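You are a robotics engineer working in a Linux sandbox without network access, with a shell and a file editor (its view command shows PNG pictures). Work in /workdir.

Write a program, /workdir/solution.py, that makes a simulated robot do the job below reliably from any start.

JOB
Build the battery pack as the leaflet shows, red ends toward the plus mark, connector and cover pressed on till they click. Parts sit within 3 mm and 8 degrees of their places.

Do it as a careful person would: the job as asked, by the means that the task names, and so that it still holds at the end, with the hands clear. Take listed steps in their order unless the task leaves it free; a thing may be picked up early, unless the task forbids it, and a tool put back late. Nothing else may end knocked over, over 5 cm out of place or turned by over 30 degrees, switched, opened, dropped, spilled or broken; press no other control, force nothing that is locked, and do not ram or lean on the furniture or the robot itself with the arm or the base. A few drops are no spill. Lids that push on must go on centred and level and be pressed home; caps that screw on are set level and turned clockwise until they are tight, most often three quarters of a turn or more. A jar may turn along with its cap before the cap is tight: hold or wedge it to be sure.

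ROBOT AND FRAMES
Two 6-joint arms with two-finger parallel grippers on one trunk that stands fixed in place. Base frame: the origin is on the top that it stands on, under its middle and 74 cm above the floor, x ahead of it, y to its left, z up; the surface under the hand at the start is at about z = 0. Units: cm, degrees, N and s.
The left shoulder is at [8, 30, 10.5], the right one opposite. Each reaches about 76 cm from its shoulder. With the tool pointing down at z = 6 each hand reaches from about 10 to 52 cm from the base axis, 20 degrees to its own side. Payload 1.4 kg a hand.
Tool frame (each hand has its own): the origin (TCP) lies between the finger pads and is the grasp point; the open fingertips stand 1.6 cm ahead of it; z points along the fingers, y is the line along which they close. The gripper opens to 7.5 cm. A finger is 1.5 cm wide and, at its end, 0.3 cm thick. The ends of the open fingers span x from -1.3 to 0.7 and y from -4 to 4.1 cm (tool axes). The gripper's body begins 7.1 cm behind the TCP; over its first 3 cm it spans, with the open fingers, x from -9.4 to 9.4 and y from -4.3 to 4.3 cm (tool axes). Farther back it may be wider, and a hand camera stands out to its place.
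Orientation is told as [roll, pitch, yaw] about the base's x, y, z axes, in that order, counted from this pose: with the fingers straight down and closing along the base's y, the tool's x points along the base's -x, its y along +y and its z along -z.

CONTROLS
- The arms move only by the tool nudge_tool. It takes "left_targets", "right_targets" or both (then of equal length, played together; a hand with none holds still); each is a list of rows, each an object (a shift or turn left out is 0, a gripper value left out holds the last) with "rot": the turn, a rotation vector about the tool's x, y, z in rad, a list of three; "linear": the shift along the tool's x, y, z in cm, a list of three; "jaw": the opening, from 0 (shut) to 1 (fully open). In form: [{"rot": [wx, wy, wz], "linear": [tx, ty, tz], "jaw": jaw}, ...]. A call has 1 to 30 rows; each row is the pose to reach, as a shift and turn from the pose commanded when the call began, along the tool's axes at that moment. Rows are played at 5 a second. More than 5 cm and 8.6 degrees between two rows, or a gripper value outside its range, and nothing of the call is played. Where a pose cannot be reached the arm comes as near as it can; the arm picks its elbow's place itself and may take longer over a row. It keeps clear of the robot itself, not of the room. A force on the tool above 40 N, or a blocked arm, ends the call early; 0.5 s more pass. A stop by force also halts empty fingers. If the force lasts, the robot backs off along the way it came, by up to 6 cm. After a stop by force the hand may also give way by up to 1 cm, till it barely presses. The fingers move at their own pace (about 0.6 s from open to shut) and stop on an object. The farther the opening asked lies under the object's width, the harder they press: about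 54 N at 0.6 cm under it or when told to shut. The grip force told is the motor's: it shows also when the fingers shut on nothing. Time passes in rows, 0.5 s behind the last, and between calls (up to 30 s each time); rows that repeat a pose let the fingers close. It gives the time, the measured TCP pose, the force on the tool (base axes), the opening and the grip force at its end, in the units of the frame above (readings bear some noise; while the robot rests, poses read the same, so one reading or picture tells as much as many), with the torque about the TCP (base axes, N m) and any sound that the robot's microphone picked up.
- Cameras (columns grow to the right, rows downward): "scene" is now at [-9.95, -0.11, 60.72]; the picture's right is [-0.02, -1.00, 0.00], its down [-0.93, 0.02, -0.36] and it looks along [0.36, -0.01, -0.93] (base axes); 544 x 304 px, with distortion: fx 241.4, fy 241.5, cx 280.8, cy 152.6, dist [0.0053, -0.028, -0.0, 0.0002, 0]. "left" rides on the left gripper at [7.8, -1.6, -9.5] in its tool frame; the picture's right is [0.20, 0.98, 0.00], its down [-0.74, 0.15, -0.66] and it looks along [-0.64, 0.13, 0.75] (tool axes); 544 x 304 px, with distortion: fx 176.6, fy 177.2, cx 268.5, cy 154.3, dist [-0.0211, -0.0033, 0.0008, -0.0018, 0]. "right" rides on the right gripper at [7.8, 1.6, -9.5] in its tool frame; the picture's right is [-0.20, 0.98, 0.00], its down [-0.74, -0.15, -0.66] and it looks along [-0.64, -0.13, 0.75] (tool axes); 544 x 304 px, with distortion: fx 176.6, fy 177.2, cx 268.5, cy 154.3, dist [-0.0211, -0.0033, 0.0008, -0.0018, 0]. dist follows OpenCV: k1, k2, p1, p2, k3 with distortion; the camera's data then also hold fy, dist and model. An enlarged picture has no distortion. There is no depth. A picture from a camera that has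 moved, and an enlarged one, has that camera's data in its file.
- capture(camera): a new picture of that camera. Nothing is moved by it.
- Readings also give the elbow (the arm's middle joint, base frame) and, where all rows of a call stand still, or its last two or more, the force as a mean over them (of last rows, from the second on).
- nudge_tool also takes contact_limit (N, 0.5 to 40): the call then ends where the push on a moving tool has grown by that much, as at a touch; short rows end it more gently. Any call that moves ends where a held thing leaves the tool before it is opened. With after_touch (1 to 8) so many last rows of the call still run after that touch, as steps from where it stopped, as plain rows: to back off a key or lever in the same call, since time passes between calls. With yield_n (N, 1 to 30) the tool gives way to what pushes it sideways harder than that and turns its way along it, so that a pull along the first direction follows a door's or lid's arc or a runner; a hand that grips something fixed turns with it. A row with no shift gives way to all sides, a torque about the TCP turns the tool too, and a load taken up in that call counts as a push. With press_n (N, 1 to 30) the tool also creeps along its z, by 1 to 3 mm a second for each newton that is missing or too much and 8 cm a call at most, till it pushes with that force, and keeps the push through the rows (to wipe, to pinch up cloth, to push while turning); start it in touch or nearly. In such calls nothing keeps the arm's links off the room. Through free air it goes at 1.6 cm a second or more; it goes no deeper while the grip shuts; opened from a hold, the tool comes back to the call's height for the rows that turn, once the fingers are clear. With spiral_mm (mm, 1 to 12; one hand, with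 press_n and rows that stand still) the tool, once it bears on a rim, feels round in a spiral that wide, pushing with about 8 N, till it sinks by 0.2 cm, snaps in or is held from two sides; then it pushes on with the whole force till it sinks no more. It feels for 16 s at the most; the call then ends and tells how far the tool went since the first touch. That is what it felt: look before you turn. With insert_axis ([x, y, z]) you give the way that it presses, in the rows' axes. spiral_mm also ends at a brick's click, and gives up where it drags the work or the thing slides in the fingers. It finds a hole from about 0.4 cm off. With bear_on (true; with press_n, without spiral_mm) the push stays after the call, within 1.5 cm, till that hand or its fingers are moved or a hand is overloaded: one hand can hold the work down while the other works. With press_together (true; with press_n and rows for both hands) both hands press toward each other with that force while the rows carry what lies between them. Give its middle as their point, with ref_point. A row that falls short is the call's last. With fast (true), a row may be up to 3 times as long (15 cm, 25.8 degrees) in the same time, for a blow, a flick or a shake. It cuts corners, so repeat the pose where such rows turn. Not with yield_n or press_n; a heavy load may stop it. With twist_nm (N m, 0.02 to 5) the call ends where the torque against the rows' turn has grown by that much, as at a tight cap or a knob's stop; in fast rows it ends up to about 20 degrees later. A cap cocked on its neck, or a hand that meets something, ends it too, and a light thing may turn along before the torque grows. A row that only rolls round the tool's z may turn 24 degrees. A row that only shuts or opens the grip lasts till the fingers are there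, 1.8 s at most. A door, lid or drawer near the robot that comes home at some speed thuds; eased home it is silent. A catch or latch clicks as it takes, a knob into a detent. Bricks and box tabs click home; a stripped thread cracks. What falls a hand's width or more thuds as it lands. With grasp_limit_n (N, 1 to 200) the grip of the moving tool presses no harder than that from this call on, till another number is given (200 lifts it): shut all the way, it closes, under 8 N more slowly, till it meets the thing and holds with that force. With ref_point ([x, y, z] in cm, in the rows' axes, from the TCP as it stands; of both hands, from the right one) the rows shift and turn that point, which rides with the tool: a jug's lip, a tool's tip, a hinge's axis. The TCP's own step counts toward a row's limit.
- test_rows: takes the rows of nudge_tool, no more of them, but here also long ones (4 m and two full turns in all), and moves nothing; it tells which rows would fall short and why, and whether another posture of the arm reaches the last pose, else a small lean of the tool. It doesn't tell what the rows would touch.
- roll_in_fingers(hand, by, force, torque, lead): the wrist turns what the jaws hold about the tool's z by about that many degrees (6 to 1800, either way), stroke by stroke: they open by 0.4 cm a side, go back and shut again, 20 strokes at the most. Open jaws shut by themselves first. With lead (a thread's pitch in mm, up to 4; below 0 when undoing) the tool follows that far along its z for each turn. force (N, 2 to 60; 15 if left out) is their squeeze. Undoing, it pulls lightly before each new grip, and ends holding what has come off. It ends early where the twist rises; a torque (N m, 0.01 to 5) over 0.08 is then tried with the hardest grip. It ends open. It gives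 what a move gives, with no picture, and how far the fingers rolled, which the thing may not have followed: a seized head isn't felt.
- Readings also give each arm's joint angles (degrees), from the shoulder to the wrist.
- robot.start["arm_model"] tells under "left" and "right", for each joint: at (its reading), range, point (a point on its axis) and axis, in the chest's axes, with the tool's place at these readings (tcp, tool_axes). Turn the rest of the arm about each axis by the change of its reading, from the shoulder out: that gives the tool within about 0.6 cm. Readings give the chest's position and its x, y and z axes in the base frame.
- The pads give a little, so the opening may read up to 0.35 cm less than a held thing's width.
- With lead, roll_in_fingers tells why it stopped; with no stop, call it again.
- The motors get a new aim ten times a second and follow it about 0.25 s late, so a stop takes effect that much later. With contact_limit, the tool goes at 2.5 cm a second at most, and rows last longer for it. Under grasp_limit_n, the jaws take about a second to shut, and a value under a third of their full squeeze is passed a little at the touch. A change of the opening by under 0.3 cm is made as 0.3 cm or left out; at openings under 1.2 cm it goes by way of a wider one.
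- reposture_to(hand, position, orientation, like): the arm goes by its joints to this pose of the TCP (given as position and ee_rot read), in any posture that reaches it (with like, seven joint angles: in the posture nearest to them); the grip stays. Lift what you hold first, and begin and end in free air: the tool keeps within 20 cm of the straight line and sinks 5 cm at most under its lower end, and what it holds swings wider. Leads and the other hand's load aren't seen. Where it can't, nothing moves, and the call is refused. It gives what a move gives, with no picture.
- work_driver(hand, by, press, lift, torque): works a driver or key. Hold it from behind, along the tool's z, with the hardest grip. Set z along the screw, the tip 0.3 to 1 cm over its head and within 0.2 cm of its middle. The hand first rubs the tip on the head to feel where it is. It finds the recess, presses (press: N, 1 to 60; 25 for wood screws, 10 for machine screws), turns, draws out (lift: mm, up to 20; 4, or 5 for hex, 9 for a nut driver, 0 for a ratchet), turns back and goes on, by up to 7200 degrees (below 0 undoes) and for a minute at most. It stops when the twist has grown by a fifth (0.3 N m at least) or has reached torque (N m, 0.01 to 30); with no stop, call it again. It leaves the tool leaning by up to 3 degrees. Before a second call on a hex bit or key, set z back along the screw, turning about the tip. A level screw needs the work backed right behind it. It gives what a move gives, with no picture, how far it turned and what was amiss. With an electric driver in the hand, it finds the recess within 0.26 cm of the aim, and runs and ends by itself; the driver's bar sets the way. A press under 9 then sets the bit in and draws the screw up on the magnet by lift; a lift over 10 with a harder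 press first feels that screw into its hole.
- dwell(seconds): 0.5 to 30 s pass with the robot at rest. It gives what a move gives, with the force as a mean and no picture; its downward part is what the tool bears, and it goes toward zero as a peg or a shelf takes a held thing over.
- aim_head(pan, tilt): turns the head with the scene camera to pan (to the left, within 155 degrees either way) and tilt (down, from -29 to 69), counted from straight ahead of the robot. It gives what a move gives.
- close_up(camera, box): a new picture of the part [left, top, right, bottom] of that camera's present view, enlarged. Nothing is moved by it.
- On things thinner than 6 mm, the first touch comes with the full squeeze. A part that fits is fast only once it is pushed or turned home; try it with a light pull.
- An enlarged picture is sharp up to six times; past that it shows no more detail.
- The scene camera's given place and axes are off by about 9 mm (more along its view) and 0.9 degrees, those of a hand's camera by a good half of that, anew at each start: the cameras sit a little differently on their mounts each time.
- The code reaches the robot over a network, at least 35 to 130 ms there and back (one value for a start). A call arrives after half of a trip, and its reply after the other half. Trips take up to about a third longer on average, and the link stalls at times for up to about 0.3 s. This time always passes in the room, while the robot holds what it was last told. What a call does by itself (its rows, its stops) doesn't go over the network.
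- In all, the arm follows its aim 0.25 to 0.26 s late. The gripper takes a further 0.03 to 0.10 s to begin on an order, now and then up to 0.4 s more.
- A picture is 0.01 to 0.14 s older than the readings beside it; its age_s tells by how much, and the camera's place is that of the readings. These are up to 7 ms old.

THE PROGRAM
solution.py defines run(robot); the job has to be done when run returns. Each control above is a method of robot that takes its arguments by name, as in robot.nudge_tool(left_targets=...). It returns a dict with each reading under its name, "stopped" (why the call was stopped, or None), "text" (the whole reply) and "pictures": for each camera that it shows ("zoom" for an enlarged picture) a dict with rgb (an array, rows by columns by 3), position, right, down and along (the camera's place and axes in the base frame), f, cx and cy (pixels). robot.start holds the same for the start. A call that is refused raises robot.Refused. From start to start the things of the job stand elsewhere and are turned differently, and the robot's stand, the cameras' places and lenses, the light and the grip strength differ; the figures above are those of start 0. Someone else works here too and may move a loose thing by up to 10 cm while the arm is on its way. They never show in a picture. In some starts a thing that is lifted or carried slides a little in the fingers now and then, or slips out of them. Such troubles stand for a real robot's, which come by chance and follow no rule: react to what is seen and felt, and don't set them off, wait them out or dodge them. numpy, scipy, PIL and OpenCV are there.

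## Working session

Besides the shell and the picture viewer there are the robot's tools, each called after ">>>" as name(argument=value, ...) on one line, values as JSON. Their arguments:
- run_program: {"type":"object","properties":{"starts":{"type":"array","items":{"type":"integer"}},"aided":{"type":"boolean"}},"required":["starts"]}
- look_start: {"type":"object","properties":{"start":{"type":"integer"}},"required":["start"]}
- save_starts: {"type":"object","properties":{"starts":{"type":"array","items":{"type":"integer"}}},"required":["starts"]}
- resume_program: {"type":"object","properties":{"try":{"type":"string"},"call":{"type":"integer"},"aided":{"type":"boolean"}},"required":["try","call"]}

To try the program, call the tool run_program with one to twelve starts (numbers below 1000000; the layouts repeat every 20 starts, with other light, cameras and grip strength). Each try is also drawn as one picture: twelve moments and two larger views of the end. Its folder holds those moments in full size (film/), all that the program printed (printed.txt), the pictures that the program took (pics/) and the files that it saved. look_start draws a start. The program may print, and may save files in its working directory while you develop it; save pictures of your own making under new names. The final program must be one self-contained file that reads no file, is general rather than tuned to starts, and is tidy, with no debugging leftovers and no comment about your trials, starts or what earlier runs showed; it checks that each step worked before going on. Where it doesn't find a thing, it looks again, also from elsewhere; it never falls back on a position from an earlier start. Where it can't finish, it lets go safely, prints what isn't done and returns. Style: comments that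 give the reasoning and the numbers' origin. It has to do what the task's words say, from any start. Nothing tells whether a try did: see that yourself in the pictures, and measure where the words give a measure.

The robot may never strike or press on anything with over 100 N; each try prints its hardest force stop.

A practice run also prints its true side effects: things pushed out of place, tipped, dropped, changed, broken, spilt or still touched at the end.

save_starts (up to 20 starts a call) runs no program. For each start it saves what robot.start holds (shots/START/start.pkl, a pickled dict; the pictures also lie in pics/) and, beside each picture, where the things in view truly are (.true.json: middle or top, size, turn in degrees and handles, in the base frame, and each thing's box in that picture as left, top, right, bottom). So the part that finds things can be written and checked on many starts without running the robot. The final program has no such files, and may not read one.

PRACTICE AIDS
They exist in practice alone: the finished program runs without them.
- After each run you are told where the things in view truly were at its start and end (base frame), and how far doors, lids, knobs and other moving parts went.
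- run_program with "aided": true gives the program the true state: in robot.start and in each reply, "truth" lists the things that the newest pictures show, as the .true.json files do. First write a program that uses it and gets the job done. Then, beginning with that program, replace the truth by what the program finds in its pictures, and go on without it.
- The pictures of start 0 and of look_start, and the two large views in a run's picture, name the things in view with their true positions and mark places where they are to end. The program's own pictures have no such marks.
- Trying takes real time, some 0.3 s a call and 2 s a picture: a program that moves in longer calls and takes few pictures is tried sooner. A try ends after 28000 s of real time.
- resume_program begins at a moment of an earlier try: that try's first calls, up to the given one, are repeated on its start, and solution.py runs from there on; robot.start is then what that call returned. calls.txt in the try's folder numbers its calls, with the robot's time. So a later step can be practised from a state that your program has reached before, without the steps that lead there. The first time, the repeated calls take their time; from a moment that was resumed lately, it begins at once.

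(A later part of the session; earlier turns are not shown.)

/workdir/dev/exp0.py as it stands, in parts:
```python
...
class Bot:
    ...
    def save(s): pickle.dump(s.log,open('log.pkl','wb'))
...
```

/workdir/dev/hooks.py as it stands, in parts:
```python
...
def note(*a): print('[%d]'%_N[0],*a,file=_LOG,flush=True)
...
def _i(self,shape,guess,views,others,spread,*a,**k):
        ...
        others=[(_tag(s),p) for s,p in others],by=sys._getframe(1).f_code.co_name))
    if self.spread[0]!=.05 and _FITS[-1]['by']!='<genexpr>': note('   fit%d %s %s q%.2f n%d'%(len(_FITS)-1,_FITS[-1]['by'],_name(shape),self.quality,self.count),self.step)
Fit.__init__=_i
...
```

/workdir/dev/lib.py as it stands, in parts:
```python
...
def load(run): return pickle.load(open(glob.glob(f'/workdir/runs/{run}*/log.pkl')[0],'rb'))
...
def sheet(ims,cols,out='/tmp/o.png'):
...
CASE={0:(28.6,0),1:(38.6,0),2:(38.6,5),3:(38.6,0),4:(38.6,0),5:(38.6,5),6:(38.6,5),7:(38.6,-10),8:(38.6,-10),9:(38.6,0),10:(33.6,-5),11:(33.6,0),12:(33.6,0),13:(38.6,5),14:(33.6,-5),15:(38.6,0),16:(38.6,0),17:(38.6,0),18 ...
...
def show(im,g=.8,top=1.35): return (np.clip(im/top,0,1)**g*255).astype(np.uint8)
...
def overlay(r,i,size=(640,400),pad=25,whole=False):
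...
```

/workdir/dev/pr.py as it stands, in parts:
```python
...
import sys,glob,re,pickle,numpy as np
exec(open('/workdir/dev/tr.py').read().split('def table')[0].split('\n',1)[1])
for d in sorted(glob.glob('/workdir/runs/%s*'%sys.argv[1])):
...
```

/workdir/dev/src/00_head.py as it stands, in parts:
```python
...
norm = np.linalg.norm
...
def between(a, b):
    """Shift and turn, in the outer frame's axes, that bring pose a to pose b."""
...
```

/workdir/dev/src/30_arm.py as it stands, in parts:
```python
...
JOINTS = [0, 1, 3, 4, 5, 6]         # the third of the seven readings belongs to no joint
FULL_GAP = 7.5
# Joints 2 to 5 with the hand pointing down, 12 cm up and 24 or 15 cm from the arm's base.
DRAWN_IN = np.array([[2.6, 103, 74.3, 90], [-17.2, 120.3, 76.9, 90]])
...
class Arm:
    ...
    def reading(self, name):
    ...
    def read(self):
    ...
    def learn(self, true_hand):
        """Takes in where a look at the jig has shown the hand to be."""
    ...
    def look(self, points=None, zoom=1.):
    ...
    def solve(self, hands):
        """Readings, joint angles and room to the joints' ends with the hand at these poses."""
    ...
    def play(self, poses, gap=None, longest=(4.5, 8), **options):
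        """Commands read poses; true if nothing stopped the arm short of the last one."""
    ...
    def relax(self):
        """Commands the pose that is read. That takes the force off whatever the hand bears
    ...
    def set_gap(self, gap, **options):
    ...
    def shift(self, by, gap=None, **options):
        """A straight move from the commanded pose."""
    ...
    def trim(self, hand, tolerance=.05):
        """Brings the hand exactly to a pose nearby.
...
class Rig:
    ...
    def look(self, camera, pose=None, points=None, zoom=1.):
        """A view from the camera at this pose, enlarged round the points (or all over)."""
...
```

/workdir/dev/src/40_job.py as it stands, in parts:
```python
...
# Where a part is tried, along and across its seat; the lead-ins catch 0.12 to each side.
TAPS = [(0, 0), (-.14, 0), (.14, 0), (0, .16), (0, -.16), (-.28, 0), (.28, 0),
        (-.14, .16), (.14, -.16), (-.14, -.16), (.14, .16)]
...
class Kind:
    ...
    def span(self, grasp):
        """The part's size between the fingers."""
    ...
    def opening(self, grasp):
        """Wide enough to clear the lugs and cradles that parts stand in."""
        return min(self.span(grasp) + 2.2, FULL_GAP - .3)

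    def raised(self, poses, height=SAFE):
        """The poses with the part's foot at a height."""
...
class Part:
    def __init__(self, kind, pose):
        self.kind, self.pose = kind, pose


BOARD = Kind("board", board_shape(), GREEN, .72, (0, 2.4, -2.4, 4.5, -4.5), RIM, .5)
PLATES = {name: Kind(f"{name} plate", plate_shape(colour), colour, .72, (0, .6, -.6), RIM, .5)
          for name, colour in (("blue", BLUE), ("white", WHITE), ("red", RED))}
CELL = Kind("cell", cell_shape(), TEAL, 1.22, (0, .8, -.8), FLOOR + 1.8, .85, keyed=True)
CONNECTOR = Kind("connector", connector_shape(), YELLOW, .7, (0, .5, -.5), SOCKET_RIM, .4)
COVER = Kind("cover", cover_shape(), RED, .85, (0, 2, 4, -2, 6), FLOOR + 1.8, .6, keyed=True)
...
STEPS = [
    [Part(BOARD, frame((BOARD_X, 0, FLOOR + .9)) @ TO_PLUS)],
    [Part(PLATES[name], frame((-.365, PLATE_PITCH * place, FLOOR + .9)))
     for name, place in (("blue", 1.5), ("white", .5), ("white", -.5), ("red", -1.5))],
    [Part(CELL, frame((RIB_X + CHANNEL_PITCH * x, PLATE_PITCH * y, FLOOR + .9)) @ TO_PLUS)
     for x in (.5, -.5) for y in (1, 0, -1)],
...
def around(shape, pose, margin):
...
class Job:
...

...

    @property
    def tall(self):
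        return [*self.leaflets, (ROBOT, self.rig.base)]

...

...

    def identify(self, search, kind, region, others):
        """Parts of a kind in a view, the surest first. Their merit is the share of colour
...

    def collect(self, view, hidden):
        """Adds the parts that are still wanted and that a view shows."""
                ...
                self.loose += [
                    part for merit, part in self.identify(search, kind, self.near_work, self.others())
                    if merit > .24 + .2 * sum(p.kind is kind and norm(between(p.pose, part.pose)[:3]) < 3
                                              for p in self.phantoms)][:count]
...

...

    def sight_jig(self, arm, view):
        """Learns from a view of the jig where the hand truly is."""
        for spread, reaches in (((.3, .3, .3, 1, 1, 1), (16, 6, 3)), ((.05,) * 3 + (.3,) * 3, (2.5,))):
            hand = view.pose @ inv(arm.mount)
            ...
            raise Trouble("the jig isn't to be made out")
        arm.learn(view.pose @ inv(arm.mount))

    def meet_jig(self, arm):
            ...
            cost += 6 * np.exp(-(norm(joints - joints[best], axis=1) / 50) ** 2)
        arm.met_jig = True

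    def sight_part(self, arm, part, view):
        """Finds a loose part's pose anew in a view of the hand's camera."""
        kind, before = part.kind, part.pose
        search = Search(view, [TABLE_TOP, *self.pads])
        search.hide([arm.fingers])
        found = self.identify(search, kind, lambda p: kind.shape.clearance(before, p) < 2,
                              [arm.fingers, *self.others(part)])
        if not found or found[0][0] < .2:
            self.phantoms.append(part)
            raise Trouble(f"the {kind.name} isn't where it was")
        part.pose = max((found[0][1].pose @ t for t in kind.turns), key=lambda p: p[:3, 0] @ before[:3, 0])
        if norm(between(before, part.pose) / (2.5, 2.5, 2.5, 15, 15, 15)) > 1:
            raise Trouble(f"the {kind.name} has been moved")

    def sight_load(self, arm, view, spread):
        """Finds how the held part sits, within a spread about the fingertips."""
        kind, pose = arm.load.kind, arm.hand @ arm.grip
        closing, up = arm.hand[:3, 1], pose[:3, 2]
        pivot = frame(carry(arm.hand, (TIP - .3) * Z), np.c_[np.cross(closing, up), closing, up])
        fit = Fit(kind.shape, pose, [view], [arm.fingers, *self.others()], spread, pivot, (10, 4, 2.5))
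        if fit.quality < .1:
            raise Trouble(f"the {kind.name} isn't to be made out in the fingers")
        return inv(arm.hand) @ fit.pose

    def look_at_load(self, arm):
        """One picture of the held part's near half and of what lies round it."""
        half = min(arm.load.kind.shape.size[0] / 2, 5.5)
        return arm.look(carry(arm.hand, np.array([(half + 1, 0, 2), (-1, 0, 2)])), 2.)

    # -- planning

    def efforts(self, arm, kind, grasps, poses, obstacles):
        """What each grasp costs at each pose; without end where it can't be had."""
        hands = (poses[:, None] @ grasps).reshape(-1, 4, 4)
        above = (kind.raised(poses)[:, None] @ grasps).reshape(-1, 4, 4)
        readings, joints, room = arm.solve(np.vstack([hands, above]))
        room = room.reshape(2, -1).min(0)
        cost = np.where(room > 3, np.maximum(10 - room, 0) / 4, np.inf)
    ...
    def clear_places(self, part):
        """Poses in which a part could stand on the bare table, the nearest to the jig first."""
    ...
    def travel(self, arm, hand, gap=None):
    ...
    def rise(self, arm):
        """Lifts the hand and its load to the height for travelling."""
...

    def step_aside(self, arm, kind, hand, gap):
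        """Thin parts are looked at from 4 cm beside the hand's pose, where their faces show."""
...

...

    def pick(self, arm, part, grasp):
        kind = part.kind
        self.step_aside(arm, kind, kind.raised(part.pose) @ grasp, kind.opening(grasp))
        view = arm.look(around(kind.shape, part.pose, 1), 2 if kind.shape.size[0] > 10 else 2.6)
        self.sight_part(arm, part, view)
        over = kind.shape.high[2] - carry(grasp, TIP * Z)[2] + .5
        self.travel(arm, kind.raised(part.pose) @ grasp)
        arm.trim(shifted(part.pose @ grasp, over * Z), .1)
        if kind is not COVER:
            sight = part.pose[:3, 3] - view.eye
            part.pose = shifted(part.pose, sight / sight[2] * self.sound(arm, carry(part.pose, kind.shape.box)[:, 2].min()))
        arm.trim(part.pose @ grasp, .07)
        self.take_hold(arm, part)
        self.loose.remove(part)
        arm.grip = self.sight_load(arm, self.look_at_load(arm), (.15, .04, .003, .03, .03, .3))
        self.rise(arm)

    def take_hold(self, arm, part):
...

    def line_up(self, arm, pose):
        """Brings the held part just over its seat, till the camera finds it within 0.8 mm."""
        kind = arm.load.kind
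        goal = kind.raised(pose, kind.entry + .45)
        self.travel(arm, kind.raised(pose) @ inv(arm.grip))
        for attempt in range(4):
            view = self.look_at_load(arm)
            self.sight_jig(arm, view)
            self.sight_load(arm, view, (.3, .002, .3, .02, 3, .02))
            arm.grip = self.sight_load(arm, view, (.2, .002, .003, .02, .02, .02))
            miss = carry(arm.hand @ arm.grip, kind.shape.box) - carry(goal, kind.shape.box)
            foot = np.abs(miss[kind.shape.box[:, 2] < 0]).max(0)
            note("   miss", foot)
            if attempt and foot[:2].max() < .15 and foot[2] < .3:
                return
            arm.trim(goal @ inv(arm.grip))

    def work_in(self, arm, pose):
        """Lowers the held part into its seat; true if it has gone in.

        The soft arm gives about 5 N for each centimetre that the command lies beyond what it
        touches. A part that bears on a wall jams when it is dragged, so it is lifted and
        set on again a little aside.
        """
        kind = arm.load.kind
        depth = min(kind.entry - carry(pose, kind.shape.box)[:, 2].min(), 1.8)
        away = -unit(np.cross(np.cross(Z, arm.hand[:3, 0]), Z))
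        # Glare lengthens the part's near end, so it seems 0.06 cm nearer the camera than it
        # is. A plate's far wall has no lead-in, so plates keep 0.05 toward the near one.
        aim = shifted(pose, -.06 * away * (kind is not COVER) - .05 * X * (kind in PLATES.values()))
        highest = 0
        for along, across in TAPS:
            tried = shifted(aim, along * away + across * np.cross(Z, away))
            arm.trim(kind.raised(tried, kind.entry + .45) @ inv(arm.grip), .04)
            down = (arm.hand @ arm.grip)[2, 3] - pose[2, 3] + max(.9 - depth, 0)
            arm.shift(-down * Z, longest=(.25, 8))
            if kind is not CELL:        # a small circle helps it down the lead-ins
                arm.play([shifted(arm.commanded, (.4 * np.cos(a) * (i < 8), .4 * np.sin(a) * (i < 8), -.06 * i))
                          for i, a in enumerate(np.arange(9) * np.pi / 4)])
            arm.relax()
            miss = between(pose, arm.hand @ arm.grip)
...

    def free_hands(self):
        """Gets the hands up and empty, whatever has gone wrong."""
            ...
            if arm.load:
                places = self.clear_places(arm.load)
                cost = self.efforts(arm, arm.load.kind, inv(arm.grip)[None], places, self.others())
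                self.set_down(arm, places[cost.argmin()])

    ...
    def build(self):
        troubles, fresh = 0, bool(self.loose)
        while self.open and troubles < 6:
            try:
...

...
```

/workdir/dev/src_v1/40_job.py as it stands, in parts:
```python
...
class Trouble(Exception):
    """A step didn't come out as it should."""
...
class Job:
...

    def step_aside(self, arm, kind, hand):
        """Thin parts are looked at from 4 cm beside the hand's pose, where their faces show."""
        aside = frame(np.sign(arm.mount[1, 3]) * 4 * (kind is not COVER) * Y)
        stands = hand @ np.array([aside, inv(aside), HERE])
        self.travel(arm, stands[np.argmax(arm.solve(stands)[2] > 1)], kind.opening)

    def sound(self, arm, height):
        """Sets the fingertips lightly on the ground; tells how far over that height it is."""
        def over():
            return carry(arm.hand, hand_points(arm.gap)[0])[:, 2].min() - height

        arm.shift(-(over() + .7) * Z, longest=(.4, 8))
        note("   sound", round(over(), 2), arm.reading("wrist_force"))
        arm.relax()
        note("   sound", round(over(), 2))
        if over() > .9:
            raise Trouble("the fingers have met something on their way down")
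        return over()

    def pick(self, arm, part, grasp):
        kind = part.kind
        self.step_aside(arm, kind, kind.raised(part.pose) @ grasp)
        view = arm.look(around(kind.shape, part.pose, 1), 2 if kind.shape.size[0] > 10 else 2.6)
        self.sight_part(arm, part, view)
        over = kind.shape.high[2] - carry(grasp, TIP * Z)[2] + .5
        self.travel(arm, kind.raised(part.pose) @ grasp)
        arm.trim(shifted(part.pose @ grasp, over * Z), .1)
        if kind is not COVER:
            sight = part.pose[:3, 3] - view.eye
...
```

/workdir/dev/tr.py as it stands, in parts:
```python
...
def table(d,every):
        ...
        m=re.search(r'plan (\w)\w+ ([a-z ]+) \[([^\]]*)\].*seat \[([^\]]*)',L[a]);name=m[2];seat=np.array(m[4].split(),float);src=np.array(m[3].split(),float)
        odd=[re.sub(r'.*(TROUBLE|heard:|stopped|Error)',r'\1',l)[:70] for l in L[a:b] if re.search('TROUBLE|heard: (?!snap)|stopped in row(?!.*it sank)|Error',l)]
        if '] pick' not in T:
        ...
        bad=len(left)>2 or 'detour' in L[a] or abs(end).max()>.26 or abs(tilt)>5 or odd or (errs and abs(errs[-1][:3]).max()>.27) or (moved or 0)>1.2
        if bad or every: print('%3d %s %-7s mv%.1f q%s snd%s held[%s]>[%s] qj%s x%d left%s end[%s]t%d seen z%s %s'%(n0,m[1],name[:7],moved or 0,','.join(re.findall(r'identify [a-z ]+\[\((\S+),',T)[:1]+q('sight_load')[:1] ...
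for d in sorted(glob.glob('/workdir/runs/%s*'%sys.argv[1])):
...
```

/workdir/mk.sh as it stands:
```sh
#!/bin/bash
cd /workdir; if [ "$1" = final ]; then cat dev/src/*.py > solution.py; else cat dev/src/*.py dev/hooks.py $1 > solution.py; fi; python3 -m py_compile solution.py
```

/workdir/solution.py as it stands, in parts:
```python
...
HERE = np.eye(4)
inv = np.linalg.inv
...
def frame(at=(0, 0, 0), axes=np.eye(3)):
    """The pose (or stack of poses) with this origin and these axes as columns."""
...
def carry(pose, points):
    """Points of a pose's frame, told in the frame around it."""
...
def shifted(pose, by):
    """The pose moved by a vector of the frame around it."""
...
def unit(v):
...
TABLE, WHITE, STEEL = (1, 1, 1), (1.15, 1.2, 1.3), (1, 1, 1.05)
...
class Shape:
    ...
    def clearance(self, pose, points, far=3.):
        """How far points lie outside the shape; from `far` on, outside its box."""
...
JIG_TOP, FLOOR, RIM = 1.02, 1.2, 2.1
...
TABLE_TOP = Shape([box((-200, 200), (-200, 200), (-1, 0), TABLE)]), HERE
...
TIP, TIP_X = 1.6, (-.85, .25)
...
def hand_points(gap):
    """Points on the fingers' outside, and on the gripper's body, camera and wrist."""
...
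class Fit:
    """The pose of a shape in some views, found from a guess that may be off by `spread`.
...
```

```bash
cd /workdir; cat > /tmp/q.py <<'E'
exec(open('/workdir/dev/lib.py').read())
Fs=pickle.load(open('runs/032_start19/fits.pkl','rb'))
print([(i,a['by'],a['n'],round(a['q'],2),a['pose'][:2,3].round().tolist()) for i,a in enumerate(Fs) if a['n']>42 and a['shape']=='board'][:12])
k=[i for i,a in enumerate(Fs) if a['n']>42 and a['shape']=='board']
k0=k[0];k1=[i for i in k if Fs[i]['n']>61][0]
sheet([overlay('032_start13',97,(520,400),whole=True),overlay('032_start19',k0,(520,400),whole=True),overlay('032_start19',k1,(520,400),whole=True)],2)
E
python3 /tmp/q.py; grep -E "plan|identify board|TROUBLE|comb" runs/032_start19/notes.txt | head -24 | cut -c1-210
```

```text
[(84, '<genexpr>', 46, np.float64(0.54), [-31.0, -8.0]), (94, '<genexpr>', 61, np.float64(0.81), [-31.0, -8.0]), (158, '<genexpr>', 79, np.float64(0.81), [-31.0, -8.0]), (214, '<genexpr>', 86, np.float64(0.33), [-26.0, -18.0]), (215, '<genexpr>', 92, np.float64(0.23), [-30.0, -9.0]), (216, '<genexpr>', 92, np.float64(0.28), [-27.0, -14.0]), (217, '<genexpr>', 92, np.float64(0.3), [-31.0, -9.0]), (218, '<genexpr>', 92, np.float64(0.13), [-32.0, -13.0]), (219, '<genexpr>', 98, np.float64(0.11), [-14.0, 42.0]), (220, '<genexpr>', 98, np.float64(0.18), [-29.0, -11.0]), (221, '<genexpr>', 98, np.float64(0.4), [-29.0, -10.0]), (222, '<genexpr>', 98, np.float64(0.19), [-26.0, -16.0])]
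[15]    identify board [(0.53, -31.4, -7.9)]
[42] plan left board [-31.43  -7.89   0.9 ] grasp [-2.92  0.    1.8 ] [ 0.14 -0.   -0.99] seat [2.4 0.  2.1]
[46]    identify board [(0.17, -31.0, -8.1)]
[46] TROUBLE the board isn't where it was
[61]    identify board [(0.52, -31.4, -7.9)]
[61] plan right board [-31.42  -7.89   0.9 ] grasp [-2.7   0.    1.78] [ 0.  0. -1.] seat [2.4 0.  2.1]
[64]    identify board []
[64] TROUBLE the board isn't where it was
[79]    identify board [(0.52, -31.4, -7.9)]
[79] comb t=249
[86]    identify board [(0.11, -25.5, -17.6)]
[92]    identify board [(0.1, -29.9, -9.4), (0.12, -27.1, -13.7), (0.12, -31.4, -9.0), (0.04, -31.5, -13.2)]
[98]    identify board [(0.05, -13.9, 41.8), (0.08, -29.0, -11.1), (0.17, -29.1, -10.0), (0.08, -26.4, -16.5), (0.03, -28.1, -14.3), (0.07, -30.1, -15.5)]
[104]    identify board [(0.03, -14.3, 46.2)]
[110]    identify board [(0.03, -14.5, 46.3), (0.0, -14.9, 41.0)]
[118]    identify board [(0.24, -31.4, -8.0)]
[124]    identify board [(0.23, -31.5, -8.1)]
[130]    identify board [(0.16, -14.9, 42.1), (0.32, -31.4, -8.2), (0.12, -14.8, 38.9)]
[136]    identify board []
[142]    identify board []
[142] TROUBLE no board is to be seen
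[156]    identify board [(0.52, -31.4, -7.9)]
[156] comb t=355
[163]    identify board [(0.1, -25.6, -17.7)]
```

View /tmp/o.png

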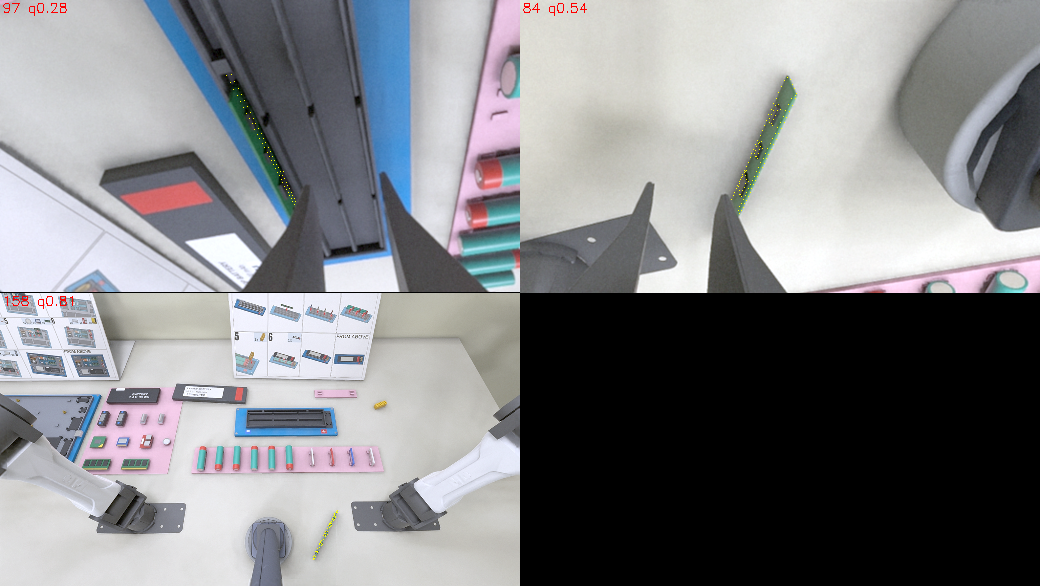

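```bash
cd /workdir; ls runs/032_start19/pics | grep -E "^06[2-5].*png"; python3 -c "
from PIL import Image;import glob
f=[x for x in sorted(glob.glob('runs/032_start19/pics/06[2-5]*.png')) if 'zoom' in x]
ims=[Image.open(x).resize((500,280)) for x in f[:2]];W=Image.new('RGB',(1000,280))
for i,m in enumerate(ims): W.paste(m,(i*500,0))
W.save('/tmp/o.png')"; sed -n '/^\[61\] plan/,/^\[64\] TROU/p' runs/032_start19/notes.txt | cut -c1-250
```

```text
064_zoom.png
065_zoom.png
[61] plan right board [-31.42  -7.89   0.9 ] grasp [-2.7   0.    1.78] [ 0.  0. -1.] seat [2.4 0.  2.1]
[61] pick right board t=205
[64]    identify board []
[64] TROUBLE the board isn't where it was
```

View /tmp/o.png

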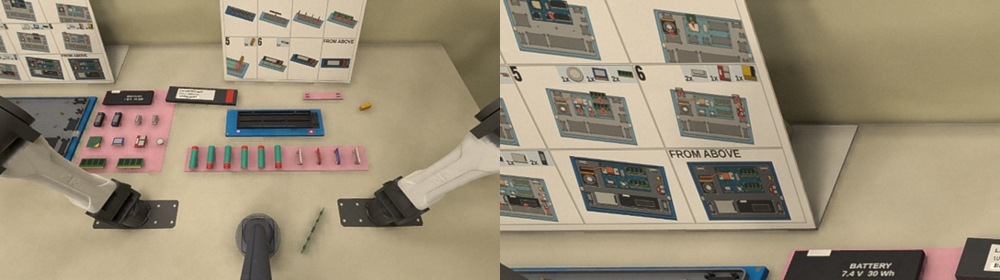

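```bash
cd /workdir; python3 -c "
from PIL import Image;import glob
f=[x for x in sorted(glob.glob('runs/032_start19/pics/*zoom.png')) if x<'runs/032_start19/pics/064'][-2:];print(f)
ims=[Image.open(x).resize((500,280)) for x in f[:2]];W=Image.new('RGB',(1000,280))
for i,m in enumerate(ims): W.paste(m,(i*500,0))
W.save('/tmp/o.png')"
```

```text
['runs/032_start19/pics/051_zoom.png', 'runs/032_start19/pics/057_zoom.png']
```

View /tmp/o.png

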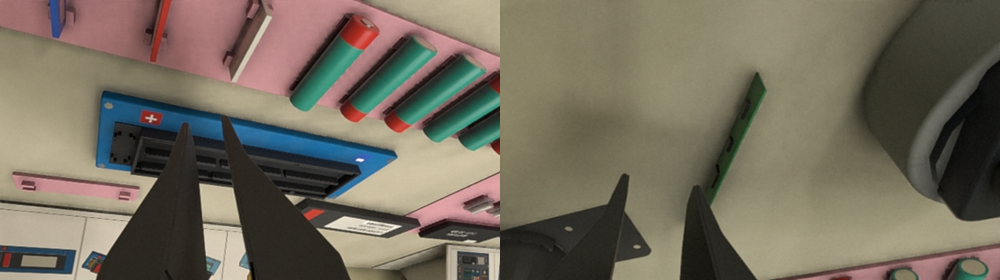

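```bash
cd /workdir; ls runs/032_start19/pics/*.png | sed 's/.*\///' | tr '\n' ' ' | cut -c1-900; echo; sed -n 60,66p runs/032_start19/calls.txt | cut -c1-150
```

```text
000_left.png 000_right.png 000_scene.png 008_zoom.png 009_zoom.png 010_zoom.png 011_zoom.png 012_zoom.png 013_zoom.png 014_zoom.png 015_zoom.png 016_zoom.png 017_zoom.png 021_zoom.png 023_zoom.png 024_zoom.png 025_zoom.png 026_zoom.png 029_zoom.png 031_zoom.png 038_zoom.png 040_zoom.png 041_zoom.png 042_zoom.png 047_zoom.png 048_zoom.png 051_zoom.png 057_zoom.png 064_zoom.png 065_zoom.png 066_zoom.png 067_zoom.png 068_zoom.png 069_zoom.png 070_zoom.png 071_zoom.png 072_zoom.png 073_zoom.png 077_zoom.png 084_zoom.png 085_zoom.png 086_zoom.png 087_zoom.png 088_zoom.png 089_zoom.png 090_zoom.png 091_zoom.png 092_zoom.png 093_zoom.png 097_zoom.png 098_zoom.png 099_zoom.png 100_zoom.png 101_zoom.png 103_zoom.png 104_zoom.png 105_zoom.png 107_zoom.png 108_zoom.png 110_zoom.png 111_zoom.png 112_zoom.png 113_zoom.png 114_zoom.png 117_zoom.png 118_zoom.png 119_zoom.png 120_zoom.png 121_zoom.png 1

60 101.3 s close_up
61 101.4 s close_up
62 117.8 s nudge_tool
63 120.2 s nudge_tool
64 120.3 s close_up
65 121.6 s nudge_tool
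66 122.4 s nudge_tool
```

```bash
cd /workdir; cp runs/032_start19/pics/077_zoom.png /tmp/o.png
```

```text
(no output)
```

View /tmp/o.png

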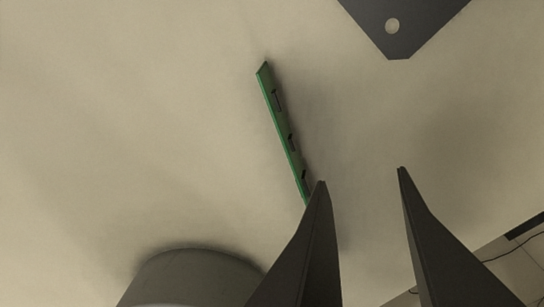

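```bash
cd /workdir; cat > /tmp/q.py <<'E'
exec(open('/workdir/dev/lib.py').read())
rows=[]
for s in (0,1,2,3,6,8,10,12,13,15,16):
    d='runs/032_start%d'%s;C=pickle.load(open(d+'/calls.pkl','rb'));Fs=pickle.load(open(d+'/fits.pkl','rb'));c=CASE[s];J=np.array([c[0]-.35,c[1],0])
    for i,(a,b) in enumerate(zip(Fs,Fs[1:])):
        if a['by']=='sight_load' and a['spread'][2]==.3:
            t=[t for t in C[a['n']-1][2]['truth'] if a['shape'].split()[-1] in t['name'] and norm(t['centre']-J-b['pose'][:3,3])<1.5]
            if t: rows.append((a['shape'].split()[-1],s,i,(t[0]['centre']-J-b['pose'][:3,3])[2],(t[0]['tilt']+45)%90-45,(a['pose']-b['pose'])[2,3],between(b['pose'],a['pose'])[3:]@b['pose'][:3,1],b['q'],a['q']-b['q']))
np.set_printoptions(precision=2)
print('true z, tilt, free z, pitch, q, gain')
for k in ('board','plate','cell','connector','cover'):
    A=np.array([r[3:] for r in rows if r[0]==k]);print(k,np.percentile(A,[0,5,50,95,100],axis=0).T[2:].round(2).tolist())
for r in rows:
    if r[-1]>.12: print(r[:3],np.array(r[3:]))
E
python3 /tmp/q.py
```

```text
true z, tilt, free z, pitch, q, gain
board [[-1.36, -1.11, 0.01, 0.13, 0.13], [-5.52, -4.2, -0.45, 2.99, 3.22], [0.33, 0.35, 0.52, 0.62, 0.67], [-0.07, -0.04, 0.03, 0.12, 0.13]]
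plate [[-0.29, -0.1, 0.11, 0.54, 0.57], [-3.11, -1.94, -0.57, 1.94, 4.02], [0.26, 0.32, 0.65, 1.0, 1.0], [-0.11, -0.08, 0.0, 0.11, 0.18]]
cell [[-0.23, -0.14, -0.01, 0.27, 0.9], [-7.24, -1.94, 0.08, 2.41, 5.9], [0.17, 0.23, 0.44, 0.58, 0.66], [-0.06, -0.04, 0.01, 0.08, 0.16]]
connector [[-0.29, -0.27, -0.08, 0.0, 0.02], [-1.76, -1.37, -0.08, 1.36, 3.89], [0.65, 0.69, 0.82, 0.9, 0.92], [-0.03, -0.02, 0.0, 0.05, 0.09]]
cover [[-0.85, -0.64, -0.03, 0.01, 0.02], [-0.88, -0.85, 0.09, 0.17, 0.2], [0.17, 0.34, 0.82, 0.96, 0.97], [-0.2, -0.03, 0.0, 0.38, 0.5]]
('cell', 1, 235) [-0.04  0.    0.9  -1.84  0.18  0.16]
('cell', 1, 239) [-0.06 -1.    0.9  -7.24  0.2   0.13]
('plate', 2, 145) [ 0.1   1.    0.34 -0.55  0.75  0.18]
('plate', 3, 129) [-0.1   1.    0.55  1.6   0.7   0.14]
('board', 10, 74) [-0.09  1.   -0.68 -5.52  0.45  0.13]
('cover', 13, 327) [-0.77  0.   -0.85 -0.88  0.22  0.45]
('cover', 13, 331) [-0.68  0.   -0.84 -0.81  0.17  0.5 ]
('board', 16, 99) [-0.14  2.   -1.13  3.22  0.44  0.13]
('plate', 16, 155) [ 0.04  1.    0.45 -0.59  0.68  0.18]
('cover', 16, 310) [-0.27  1.   -0.34 -0.58  0.66  0.27]
```

```bash
cd /workdir; python3 - <<'E'
f='dev/src/40_job.py';s=open(f).read()
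def rep(a,b,n=1):
    global s
    assert s.count(a)==n,(a,s.count(a));s=s.replace(a,b)
def sect(a,b,new):
    global s
    i=s.index(a);j=s.index(b,i);s=s[:i]+new+s[j:]
rep('''TAPS = [(0, 0), (-.14, 0),''','''TAPS = [(0, 0), (0, 0), (-.14, 0),''')
rep('''        self.kind, self.pose = kind, pose
''','''        self.kind, self.pose = kind, pose
        self.home = pose            # where it last stood free
''')
rep("if merit > .24 + .2 * sum(","if merit > .24 + .1 * sum(")
sect('    def identify(','    def collect(','''    def fit_loose(self, kind, guess, view, others, doubt=1):
        """Fits a part that rests on its foot; the long cover may lie aslant on a mat's edge."""
        spread = (.3, .3, .3, .03, 1.5, 2) if kind is COVER else (.2, .2, .003, .03, .2, 3)
        reach = max(doubt * view.f / norm(guess[:3, 3] - view.eye) / 2, 5)
        return Fit(kind.shape, guess, [view], others, np.multiply(spread, (doubt, doubt, 1, 1, 1, 1)),
                   guess, (reach, reach / 2, 4, 2.5)[doubt == 1:] if False else
                   (reach, *[reach / 2.5] * (doubt > 1), 4, 2.5))

    def identify(self, search, kind, region, others):
        """Fits of a kind in a view, the surest first. Their merit is the share of colour
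        times the share of edges that fit: true ones reach 0.27, look-alikes 0.23."""
        found = []
        # Shade can hide a white plate's end, so plates are also tried farther along.
        slides = (0, 1, -1, 2, -2) if kind.key == WHITE else (0,)
        for pose, share in search.find(kind.shape, kind.key, region)[:9]:
            fit = max((self.fit_loose(kind, guess, search.view, others)
                       for guess in pose @ frame(np.outer(slides, X))), key=lambda fit: fit.quality)
            found.append((share * fit.quality, fit))
        note("   identify", kind.name, [(round(float(m), 2), *p.pose[:2, 3].round(1).tolist()) for m, p in found])
        return sorted(found, key=lambda f: -f[0])

''')
rep('''                   guess, (reach, reach / 2, 4, 2.5)[doubt == 1:] if False else
                   (reach, *[reach / 2.5] * (doubt > 1), 4, 2.5))''','''                   guess, (reach, max(reach / 3, 4), 2.5))''')
rep('''                    part for merit, part in self.identify(search, kind, self.near_work, self.others())
                    if merit > .24 + .1 * sum(p.kind is kind and norm(between(p.pose, part.pose)[:3]) < 3''','''                    Part(kind, fit.pose) for merit, fit in self.identify(search, kind, self.near_work, self.others())
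                    if merit > .24 + .1 * sum(p.kind is kind and norm(between(p.pose, fit.pose)[:3]) < 3''')
rep('''    def sight_jig(self, arm, view):
        """Learns from a view of the jig where the hand truly is."""
''','''    def anchor(self, arm, view):
        """Corrects a hand camera's view by the jig in it; gives the hand's true pose."""
''')
rep('''        arm.learn(view.pose @ inv(arm.mount))
''','''        return view.pose @ inv(arm.mount)

    def sight_jig(self, arm, view):
        arm.learn(self.anchor(arm, view))

    def touch_jig(self, arm):
        """Pictures tell the fingers' distance from the camera to 3 mm only. A look while
        they stand on the case's floor tells it better."""
        poses = np.array([seat.pose for seat in STEPS[2]])
        cost = self.efforts(arm, CELL, CELL.grasps, poses, []) + CELL.costs
        place, grasp = np.unravel_index(cost.argmin(), cost.shape)
        hand = poses[place] @ CELL.grasps[grasp]
        self.travel(arm, shifted(hand, 3 * Z), 0)
        self.sight_jig(arm, self.look_at_tips(arm))
        arm.trim(shifted(hand, .8 * Z), .1)
        arm.shift(-2.4 * Z, longest=(.4, 8))
        view = self.look_at_tips(arm)
        hand = self.anchor(arm, view)
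        tip = min(carry(hand, hand_points(0)[0]), key=lambda point: point[2])
        ray = tip - view.eye
        note("   touch", round(tip[2] - FLOOR, 2))
        if abs(tip[2] - FLOOR) < .6:
            arm.move_origin(ray / ray[2] * (FLOOR - tip[2]) @ hand[:3, :3])
        arm.relax()
        self.rise(arm)
''')
rep('''        arm.met_jig = True
''','''        self.touch_jig(arm)
        arm.met_jig = True
''')
sect('    def sight_part(','    # -- planning','''    def sight_part(self, arm, part, view):
        """Finds a loose part's pose anew in a view of the hand's camera: by its colours, and
        by its edges alone, as a face in the arm's shadow loses its colour."""
        kind, before, others = part.kind, part.pose, [arm.fingers, *self.others(part)]
        search = Search(view, [TABLE_TOP, *self.pads])
        search.hide([arm.fingers])
        fits = [fit for _, fit in self.identify(search, kind, lambda p: kind.shape.clearance(before, p) < 2, others)]
        fit = max([*fits[:1], self.fit_loose(kind, before, view, others, 2.5)], key=lambda fit: fit.quality)
        note("   sighted", [round(f.quality, 2) for f in (*fits[:1], fit)], between(before, fit.pose))
        if fit.quality < .35:
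            self.phantoms.append(part)
            raise Trouble(f"the {kind.name} isn't where it was")
        part.pose = max((fit.pose @ t for t in kind.turns), key=lambda p: p[:3, 0] @ before[:3, 0])
        if norm(between(before, part.pose) / (2.5, 2.5, 2.5, 15, 15, 15)) > 1:
            raise Trouble(f"the {kind.name} has been moved")

    def sight_load(self, arm, view, spread):
        """Finds how the held part sits, within a spread about the fingertips. One view tells
        little of its depth and pitch; they are changed only if that fits far better."""
        kind, pose = arm.load.kind, arm.hand @ arm.grip
        closing, up = arm.hand[:3, 1], pose[:3, 2]
        pivot = frame(carry(arm.hand, (TIP - .3) * Z), np.c_[np.cross(closing, up), closing, up])
        slid, fit = (Fit(kind.shape, pose, [view], [arm.fingers, *self.others()], spread, pivot, (10, 4, 2.5))
                     for spread in ((.3, .002, .3, .02, 3, .02), spread))
        note("   load q%.2f q%.2f" % (fit.quality, slid.quality), fit.step[:6], slid.step[:6], "SLID" * int(slid.quality > fit.quality + .2))
        if slid.quality > fit.quality + .2:
            fit = slid
        if fit.quality < .1:
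            raise Trouble(f"the {kind.name} isn't to be made out in the fingers")
        arm.grip = inv(arm.hand) @ fit.pose

    def look_at_tips(self, arm):
        """One picture of the fingertips, the held part's near half and what lies round them."""
        half = min(arm.load.kind.shape.size[0] / 2, 5.5) if arm.load else 3
        return arm.look(carry(arm.hand, np.array([(half + 1, 0, 2), (-1, 0, 2)])), 2.)

''')
sect('    def step_aside(','    def pick(','''    def step_aside(self, arm, kind, hand):
        """Thin parts are looked at between the open fingers from 4 cm beside the hand's pose,
        where their faces show."""
        aside = frame(np.sign(arm.mount[1, 3]) * 4 * (kind is not COVER) * Y)
        stands = hand @ np.array([aside, inv(aside), HERE])
        points = carry(stands, np.vstack(hand_points(WIDE)))
        clear = np.min([shape.clearance(pose, points).min(1) for shape, pose in self.tall], 0)
        good = (arm.solve(stands)[2] > 1) & (clear > 1.5)
        self.travel(arm, stands[np.argmax(good | (0, 0, 1))], WIDE)

    def sound(self, arm, part):
        """Sets the fingertips lightly on the ground beside a part; tells how much higher than
        thought it is. The hand is never 0.9 cm off, so then it has met something else."""
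        ground = carry(part.pose, part.kind.shape.box)[:, 2].min()

        def fingers():
            return carry(arm.hand, hand_points(arm.gap)[0]) - ground * Z

        landed = fingers() + (ground + .35 - fingers()[:, 2].min()) * Z
        if min(shape.clearance(pose, landed).min() for shape, pose in self.others(part)) < .25:
            return 0
        arm.shift(-(fingers()[:, 2].min() + .7) * Z, longest=(.4, 8))
        arm.relax()
        over = fingers()[:, 2].min()
        note("   sound", round(over, 2))
        return over * (over < .9)

''')
rep('''kind.raised(part.pose) @ grasp, kind.opening(grasp))
        view''','''kind.raised(part.pose) @ grasp)
        view''')
rep('''        self.travel(arm, kind.raised(part.pose) @ grasp)
''','''        self.travel(arm, kind.raised(part.pose) @ grasp, kind.opening(grasp))
''')
rep('''self.sound(arm, carry(part.pose, kind.shape.box)[:, 2].min()))''','''self.sound(arm, part))''')
rep('''        self.loose.remove(part)
        arm.grip = self.sight_load(arm, self.look_at_load(arm), ''','''        self.loose.remove(part)
        part.home = part.pose
        self.sight_load(arm, self.look_at_tips(arm), ''')
sect('    def line_up(','    def free_hands(','''    def line_up(self, arm, pose):
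        """Brings the held part just over a pose. The readings are good for a short way only,
        so it is looked at till the last correction is a small one."""
        kind = arm.load.kind
        goal = kind.raised(pose, kind.entry + .45)
        for _ in range(4):
            view = self.look_at_tips(arm)
            self.sight_jig(arm, view)
            self.sight_load(arm, view, (.2, .002, .003, .02, .02, .02))
            miss = np.abs(carry(arm.hand @ arm.grip, kind.shape.box) - carry(goal, kind.shape.box)).max(0)
            note("   miss", miss)
            near = miss.max() < .5
            arm.trim(goal @ inv(arm.grip), .04 if near else .15)
            if near:
                return

    def work_in(self, arm, pose):
        """Lowers the held part into its seat; true if it has gone in.

        The soft arm gives about 5 N for each centimetre that the command lies beyond what it
        touches. A part that bears on a wall jams when it is dragged, so it is lifted and
        set on again a little aside.
        """
        kind = arm.load.kind
        self.travel(arm, kind.raised(pose) @ inv(arm.grip))
        depth = min(kind.entry - carry(pose, kind.shape.box)[:, 2].min(), 1.8)
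        away = -unit(np.cross(np.cross(Z, arm.hand[:3, 0]), Z))
        # Glare lengthens the part's near end, so it seems 0.06 cm nearer the camera than it
        # is. A plate's far wall has no lead-in, so plates keep 0.05 toward the near one.
        aim = shifted(pose, -.06 * away * (kind is not COVER) - .05 * X * (kind in PLATES.values()))
        for tap, (along, across) in enumerate(TAPS):
            self.line_up(arm, shifted(aim, along * away + across * np.cross(Z, away)))
            down = (arm.hand @ arm.grip)[2, 3] - pose[2, 3] + max(.9 - depth, 0)
            arm.shift(-down * Z, longest=(.25, 8))
            if kind is not CELL:        # a small circle helps it down the lead-ins
                arm.play([shifted(arm.commanded, (.4 * np.cos(a) * (i < 8), .4 * np.sin(a) * (i < 8), -.06 * i))
                          for i, a in enumerate(np.arange(9) * np.pi / 4)])
            arm.relax()
            held = arm.hand @ arm.grip
            miss = between(pose, held)
            note("left", miss, along, across)
            if norm(miss[:2]) < .6 and miss[2] < kind.proud:
                return True
            # A wall's top is felt 0.1 cm too high. If it seems higher still, the part hangs
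            # lower than thought, and so lies farther along the camera's line of sight.
            ray, lower = held[:3, 3] - (arm.hand @ arm.mount)[:3, 3], miss[2] - depth - .1
            if tap == 0 and lower > .12:
                arm.grip = inv(arm.hand) @ shifted(held, -ray / ray[2] * min(lower, .5))
            arm.shift(max(depth + .6 - between(pose, arm.hand @ arm.grip)[2], .5) * Z)
        return False

    def inspect(self, arm, part, hand):
        """Looks at a part just let go at its seat; true if it sits there."""
        self.rise(arm)
        self.step_aside(arm, part.kind, shifted(hand, 3 * Z))
        view = arm.look(around(part.kind.shape, part.pose, 0), 2.)
        self.sight_jig(arm, view)
        fit = Fit(part.kind.shape, part.pose, [view], [arm.fingers, *self.others(part)],
                  (.051, .003, .3, .03, 2, .03), part.pose, (16, 6, 3))
        note("seated", part.kind.name, between(part.pose, fit.pose).round(2), round(fit.quality, 2))
        # Catches hold a part 0.1 to 0.2 cm high till it is pressed.
        return -.4 < fit.step[2] < (.36 if part.kind in (CELL, CONNECTOR, COVER) else .2) and fit.quality > .15

    def place(self, arm, seat, pose):
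        part, kind = arm.load, arm.load.kind
        free = kind.width + (.35 if kind is CELL else .8)       # cells lie 0.4 cm apart
        for attempt in range(3):
            self.rig.latched = False
            if not self.work_in(arm, pose):
                break
            hand = arm.hand
            arm.set_gap(free)
            arm.load, part.pose = None, pose
            self.built.append(part)
            try:
                seated = self.inspect(arm, part, hand)
                if seated and kind in (CONNECTOR, COVER):
                    seated = self.press_home(arm, part, hand)
            finally:
                self.built.remove(part)
            if seated:
                self.built.append(part)
                self.open.remove(seat)
                return
            self.travel(arm, shifted(hand, 3 * Z), free)
            arm.trim(hand, .07)
            part.pose = hand @ arm.grip
            self.take_hold(arm, part)
            self.rise(arm)
        raise Trouble(f"the {kind.name} doesn't go into its seat")

    def press_home(self, arm, part, hand):
        """Presses on the part's middle; true once its catch is heard. Through a grip the
        bending wrist would prise it up again, and on a single point it would tip; so the
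        fingertips stand on it, a little apart."""
        top = carry(part.pose, part.kind.shape.high * Z)
        hand = shifted(hand, top - carry(hand, np.array([np.mean(TIP_X), 0, TIP])))
        self.travel(arm, shifted(hand, 2.5 * Z), .4 * part.kind.width)
        arm.trim(shifted(hand, .9 * Z), .07)
        for _ in range(16):
            # Catches take at 24 N at the most; the robot stops itself at 40 N.
            if self.rig.latched or arm.reading("wrist_force")[2] > 30:
                break
            drift = np.clip(between(hand, arm.hand)[:3], -.2, .2) * (1, 1, 0)
            arm.shift(-.7 * Z - drift, longest=(.25, 8))
            note("   press", between(hand, arm.hand), arm.reading("wrist_force"))
        arm.relax()
        self.rise(arm)
        return self.rig.latched

    def set_down(self, arm, pose):
        """Stands the held part on the table and lets it go."""
        part = arm.load
        self.travel(arm, part.kind.raised(pose) @ inv(arm.grip))
        arm.trim(shifted(pose, .7 * Z) @ inv(arm.grip), .2)
        arm.shift(-1.6 * Z, longest=(.25, 8))
        arm.relax()
        arm.set_gap(part.kind.opening(inv(arm.grip)))
        part.pose, arm.load = pose, None
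        self.loose.append(part)
        self.rise(arm)

''')
rep('''                places = self.clear_places(arm.load)
                cost = self.efforts(arm, arm.load.kind, inv(arm.grip)[None], places, self.others())
                self.set_down(arm, places[cost.argmin()])''','''                places = np.array([*self.clear_places(arm.load), arm.load.home])
                cost = self.efforts(arm, arm.load.kind, inv(arm.grip)[None], places, self.others())
                cost[-1] = 10
                self.set_down(arm, places[cost.argmin()])''')
rep("return min(self.span(grasp) + 2.2, FULL_GAP - .3)","return min(self.span(grasp) + 2.2, WIDE)")
rep("troubles < 6","troubles < 10")
open(f,'w').write(s)
f='dev/src/30_arm.py';s=open(f).read()
rep("FULL_GAP = 7.5\n","FULL_GAP, WIDE = 7.5, 7.2\n")
rep('''    @property
    def hand(self):''','''    def move_origin(self, by):
        """Takes in that the TCP lies elsewhere than thought, seen from the hand's camera."""
        self.mount = frame(-by) @ self.mount
        self.evidence += self.stiffness[:, 9:12] @ by       # the terms of the hand's seat

    @property
    def hand(self):''')
open(f,'w').write(s)
f='dev/hooks.py';s=open(f).read()
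rep("_FITS[-1]['by']!='<genexpr>'","_FITS[-1]['by'] not in('<genexpr>','fit_loose')")
open(f,'w').write(s)
f='dev/tr.py';s=open(f).read()
rep("""re.findall(r'identify [a-z ]+\\[\\((\\S+),',T)[:1]+q('sight_load')[:1]""","""re.findall(r'sighted \\[(?:np.float64\\()?([\\d.]+)',T)[:1]+re.findall(r'load q(\\S+)',T)[:1]""")
rep("q('sight_jig')","q('anchor')")
rep("'TROUBLE|heard: (?!snap)|","'SLID|TROUBLE|heard: (?!snap)|")
rep(".*(TROUBLE|heard:",".*(SLID|TROUBLE|heard:")
open(f,'w').write(s)
E
grep -n "look_at_load" dev/src/*.py; ./mk.sh; python3 -c "import solution"; python3 -m pyflakes solution.py 2>/dev/null | head
```

```text
(no output)
```

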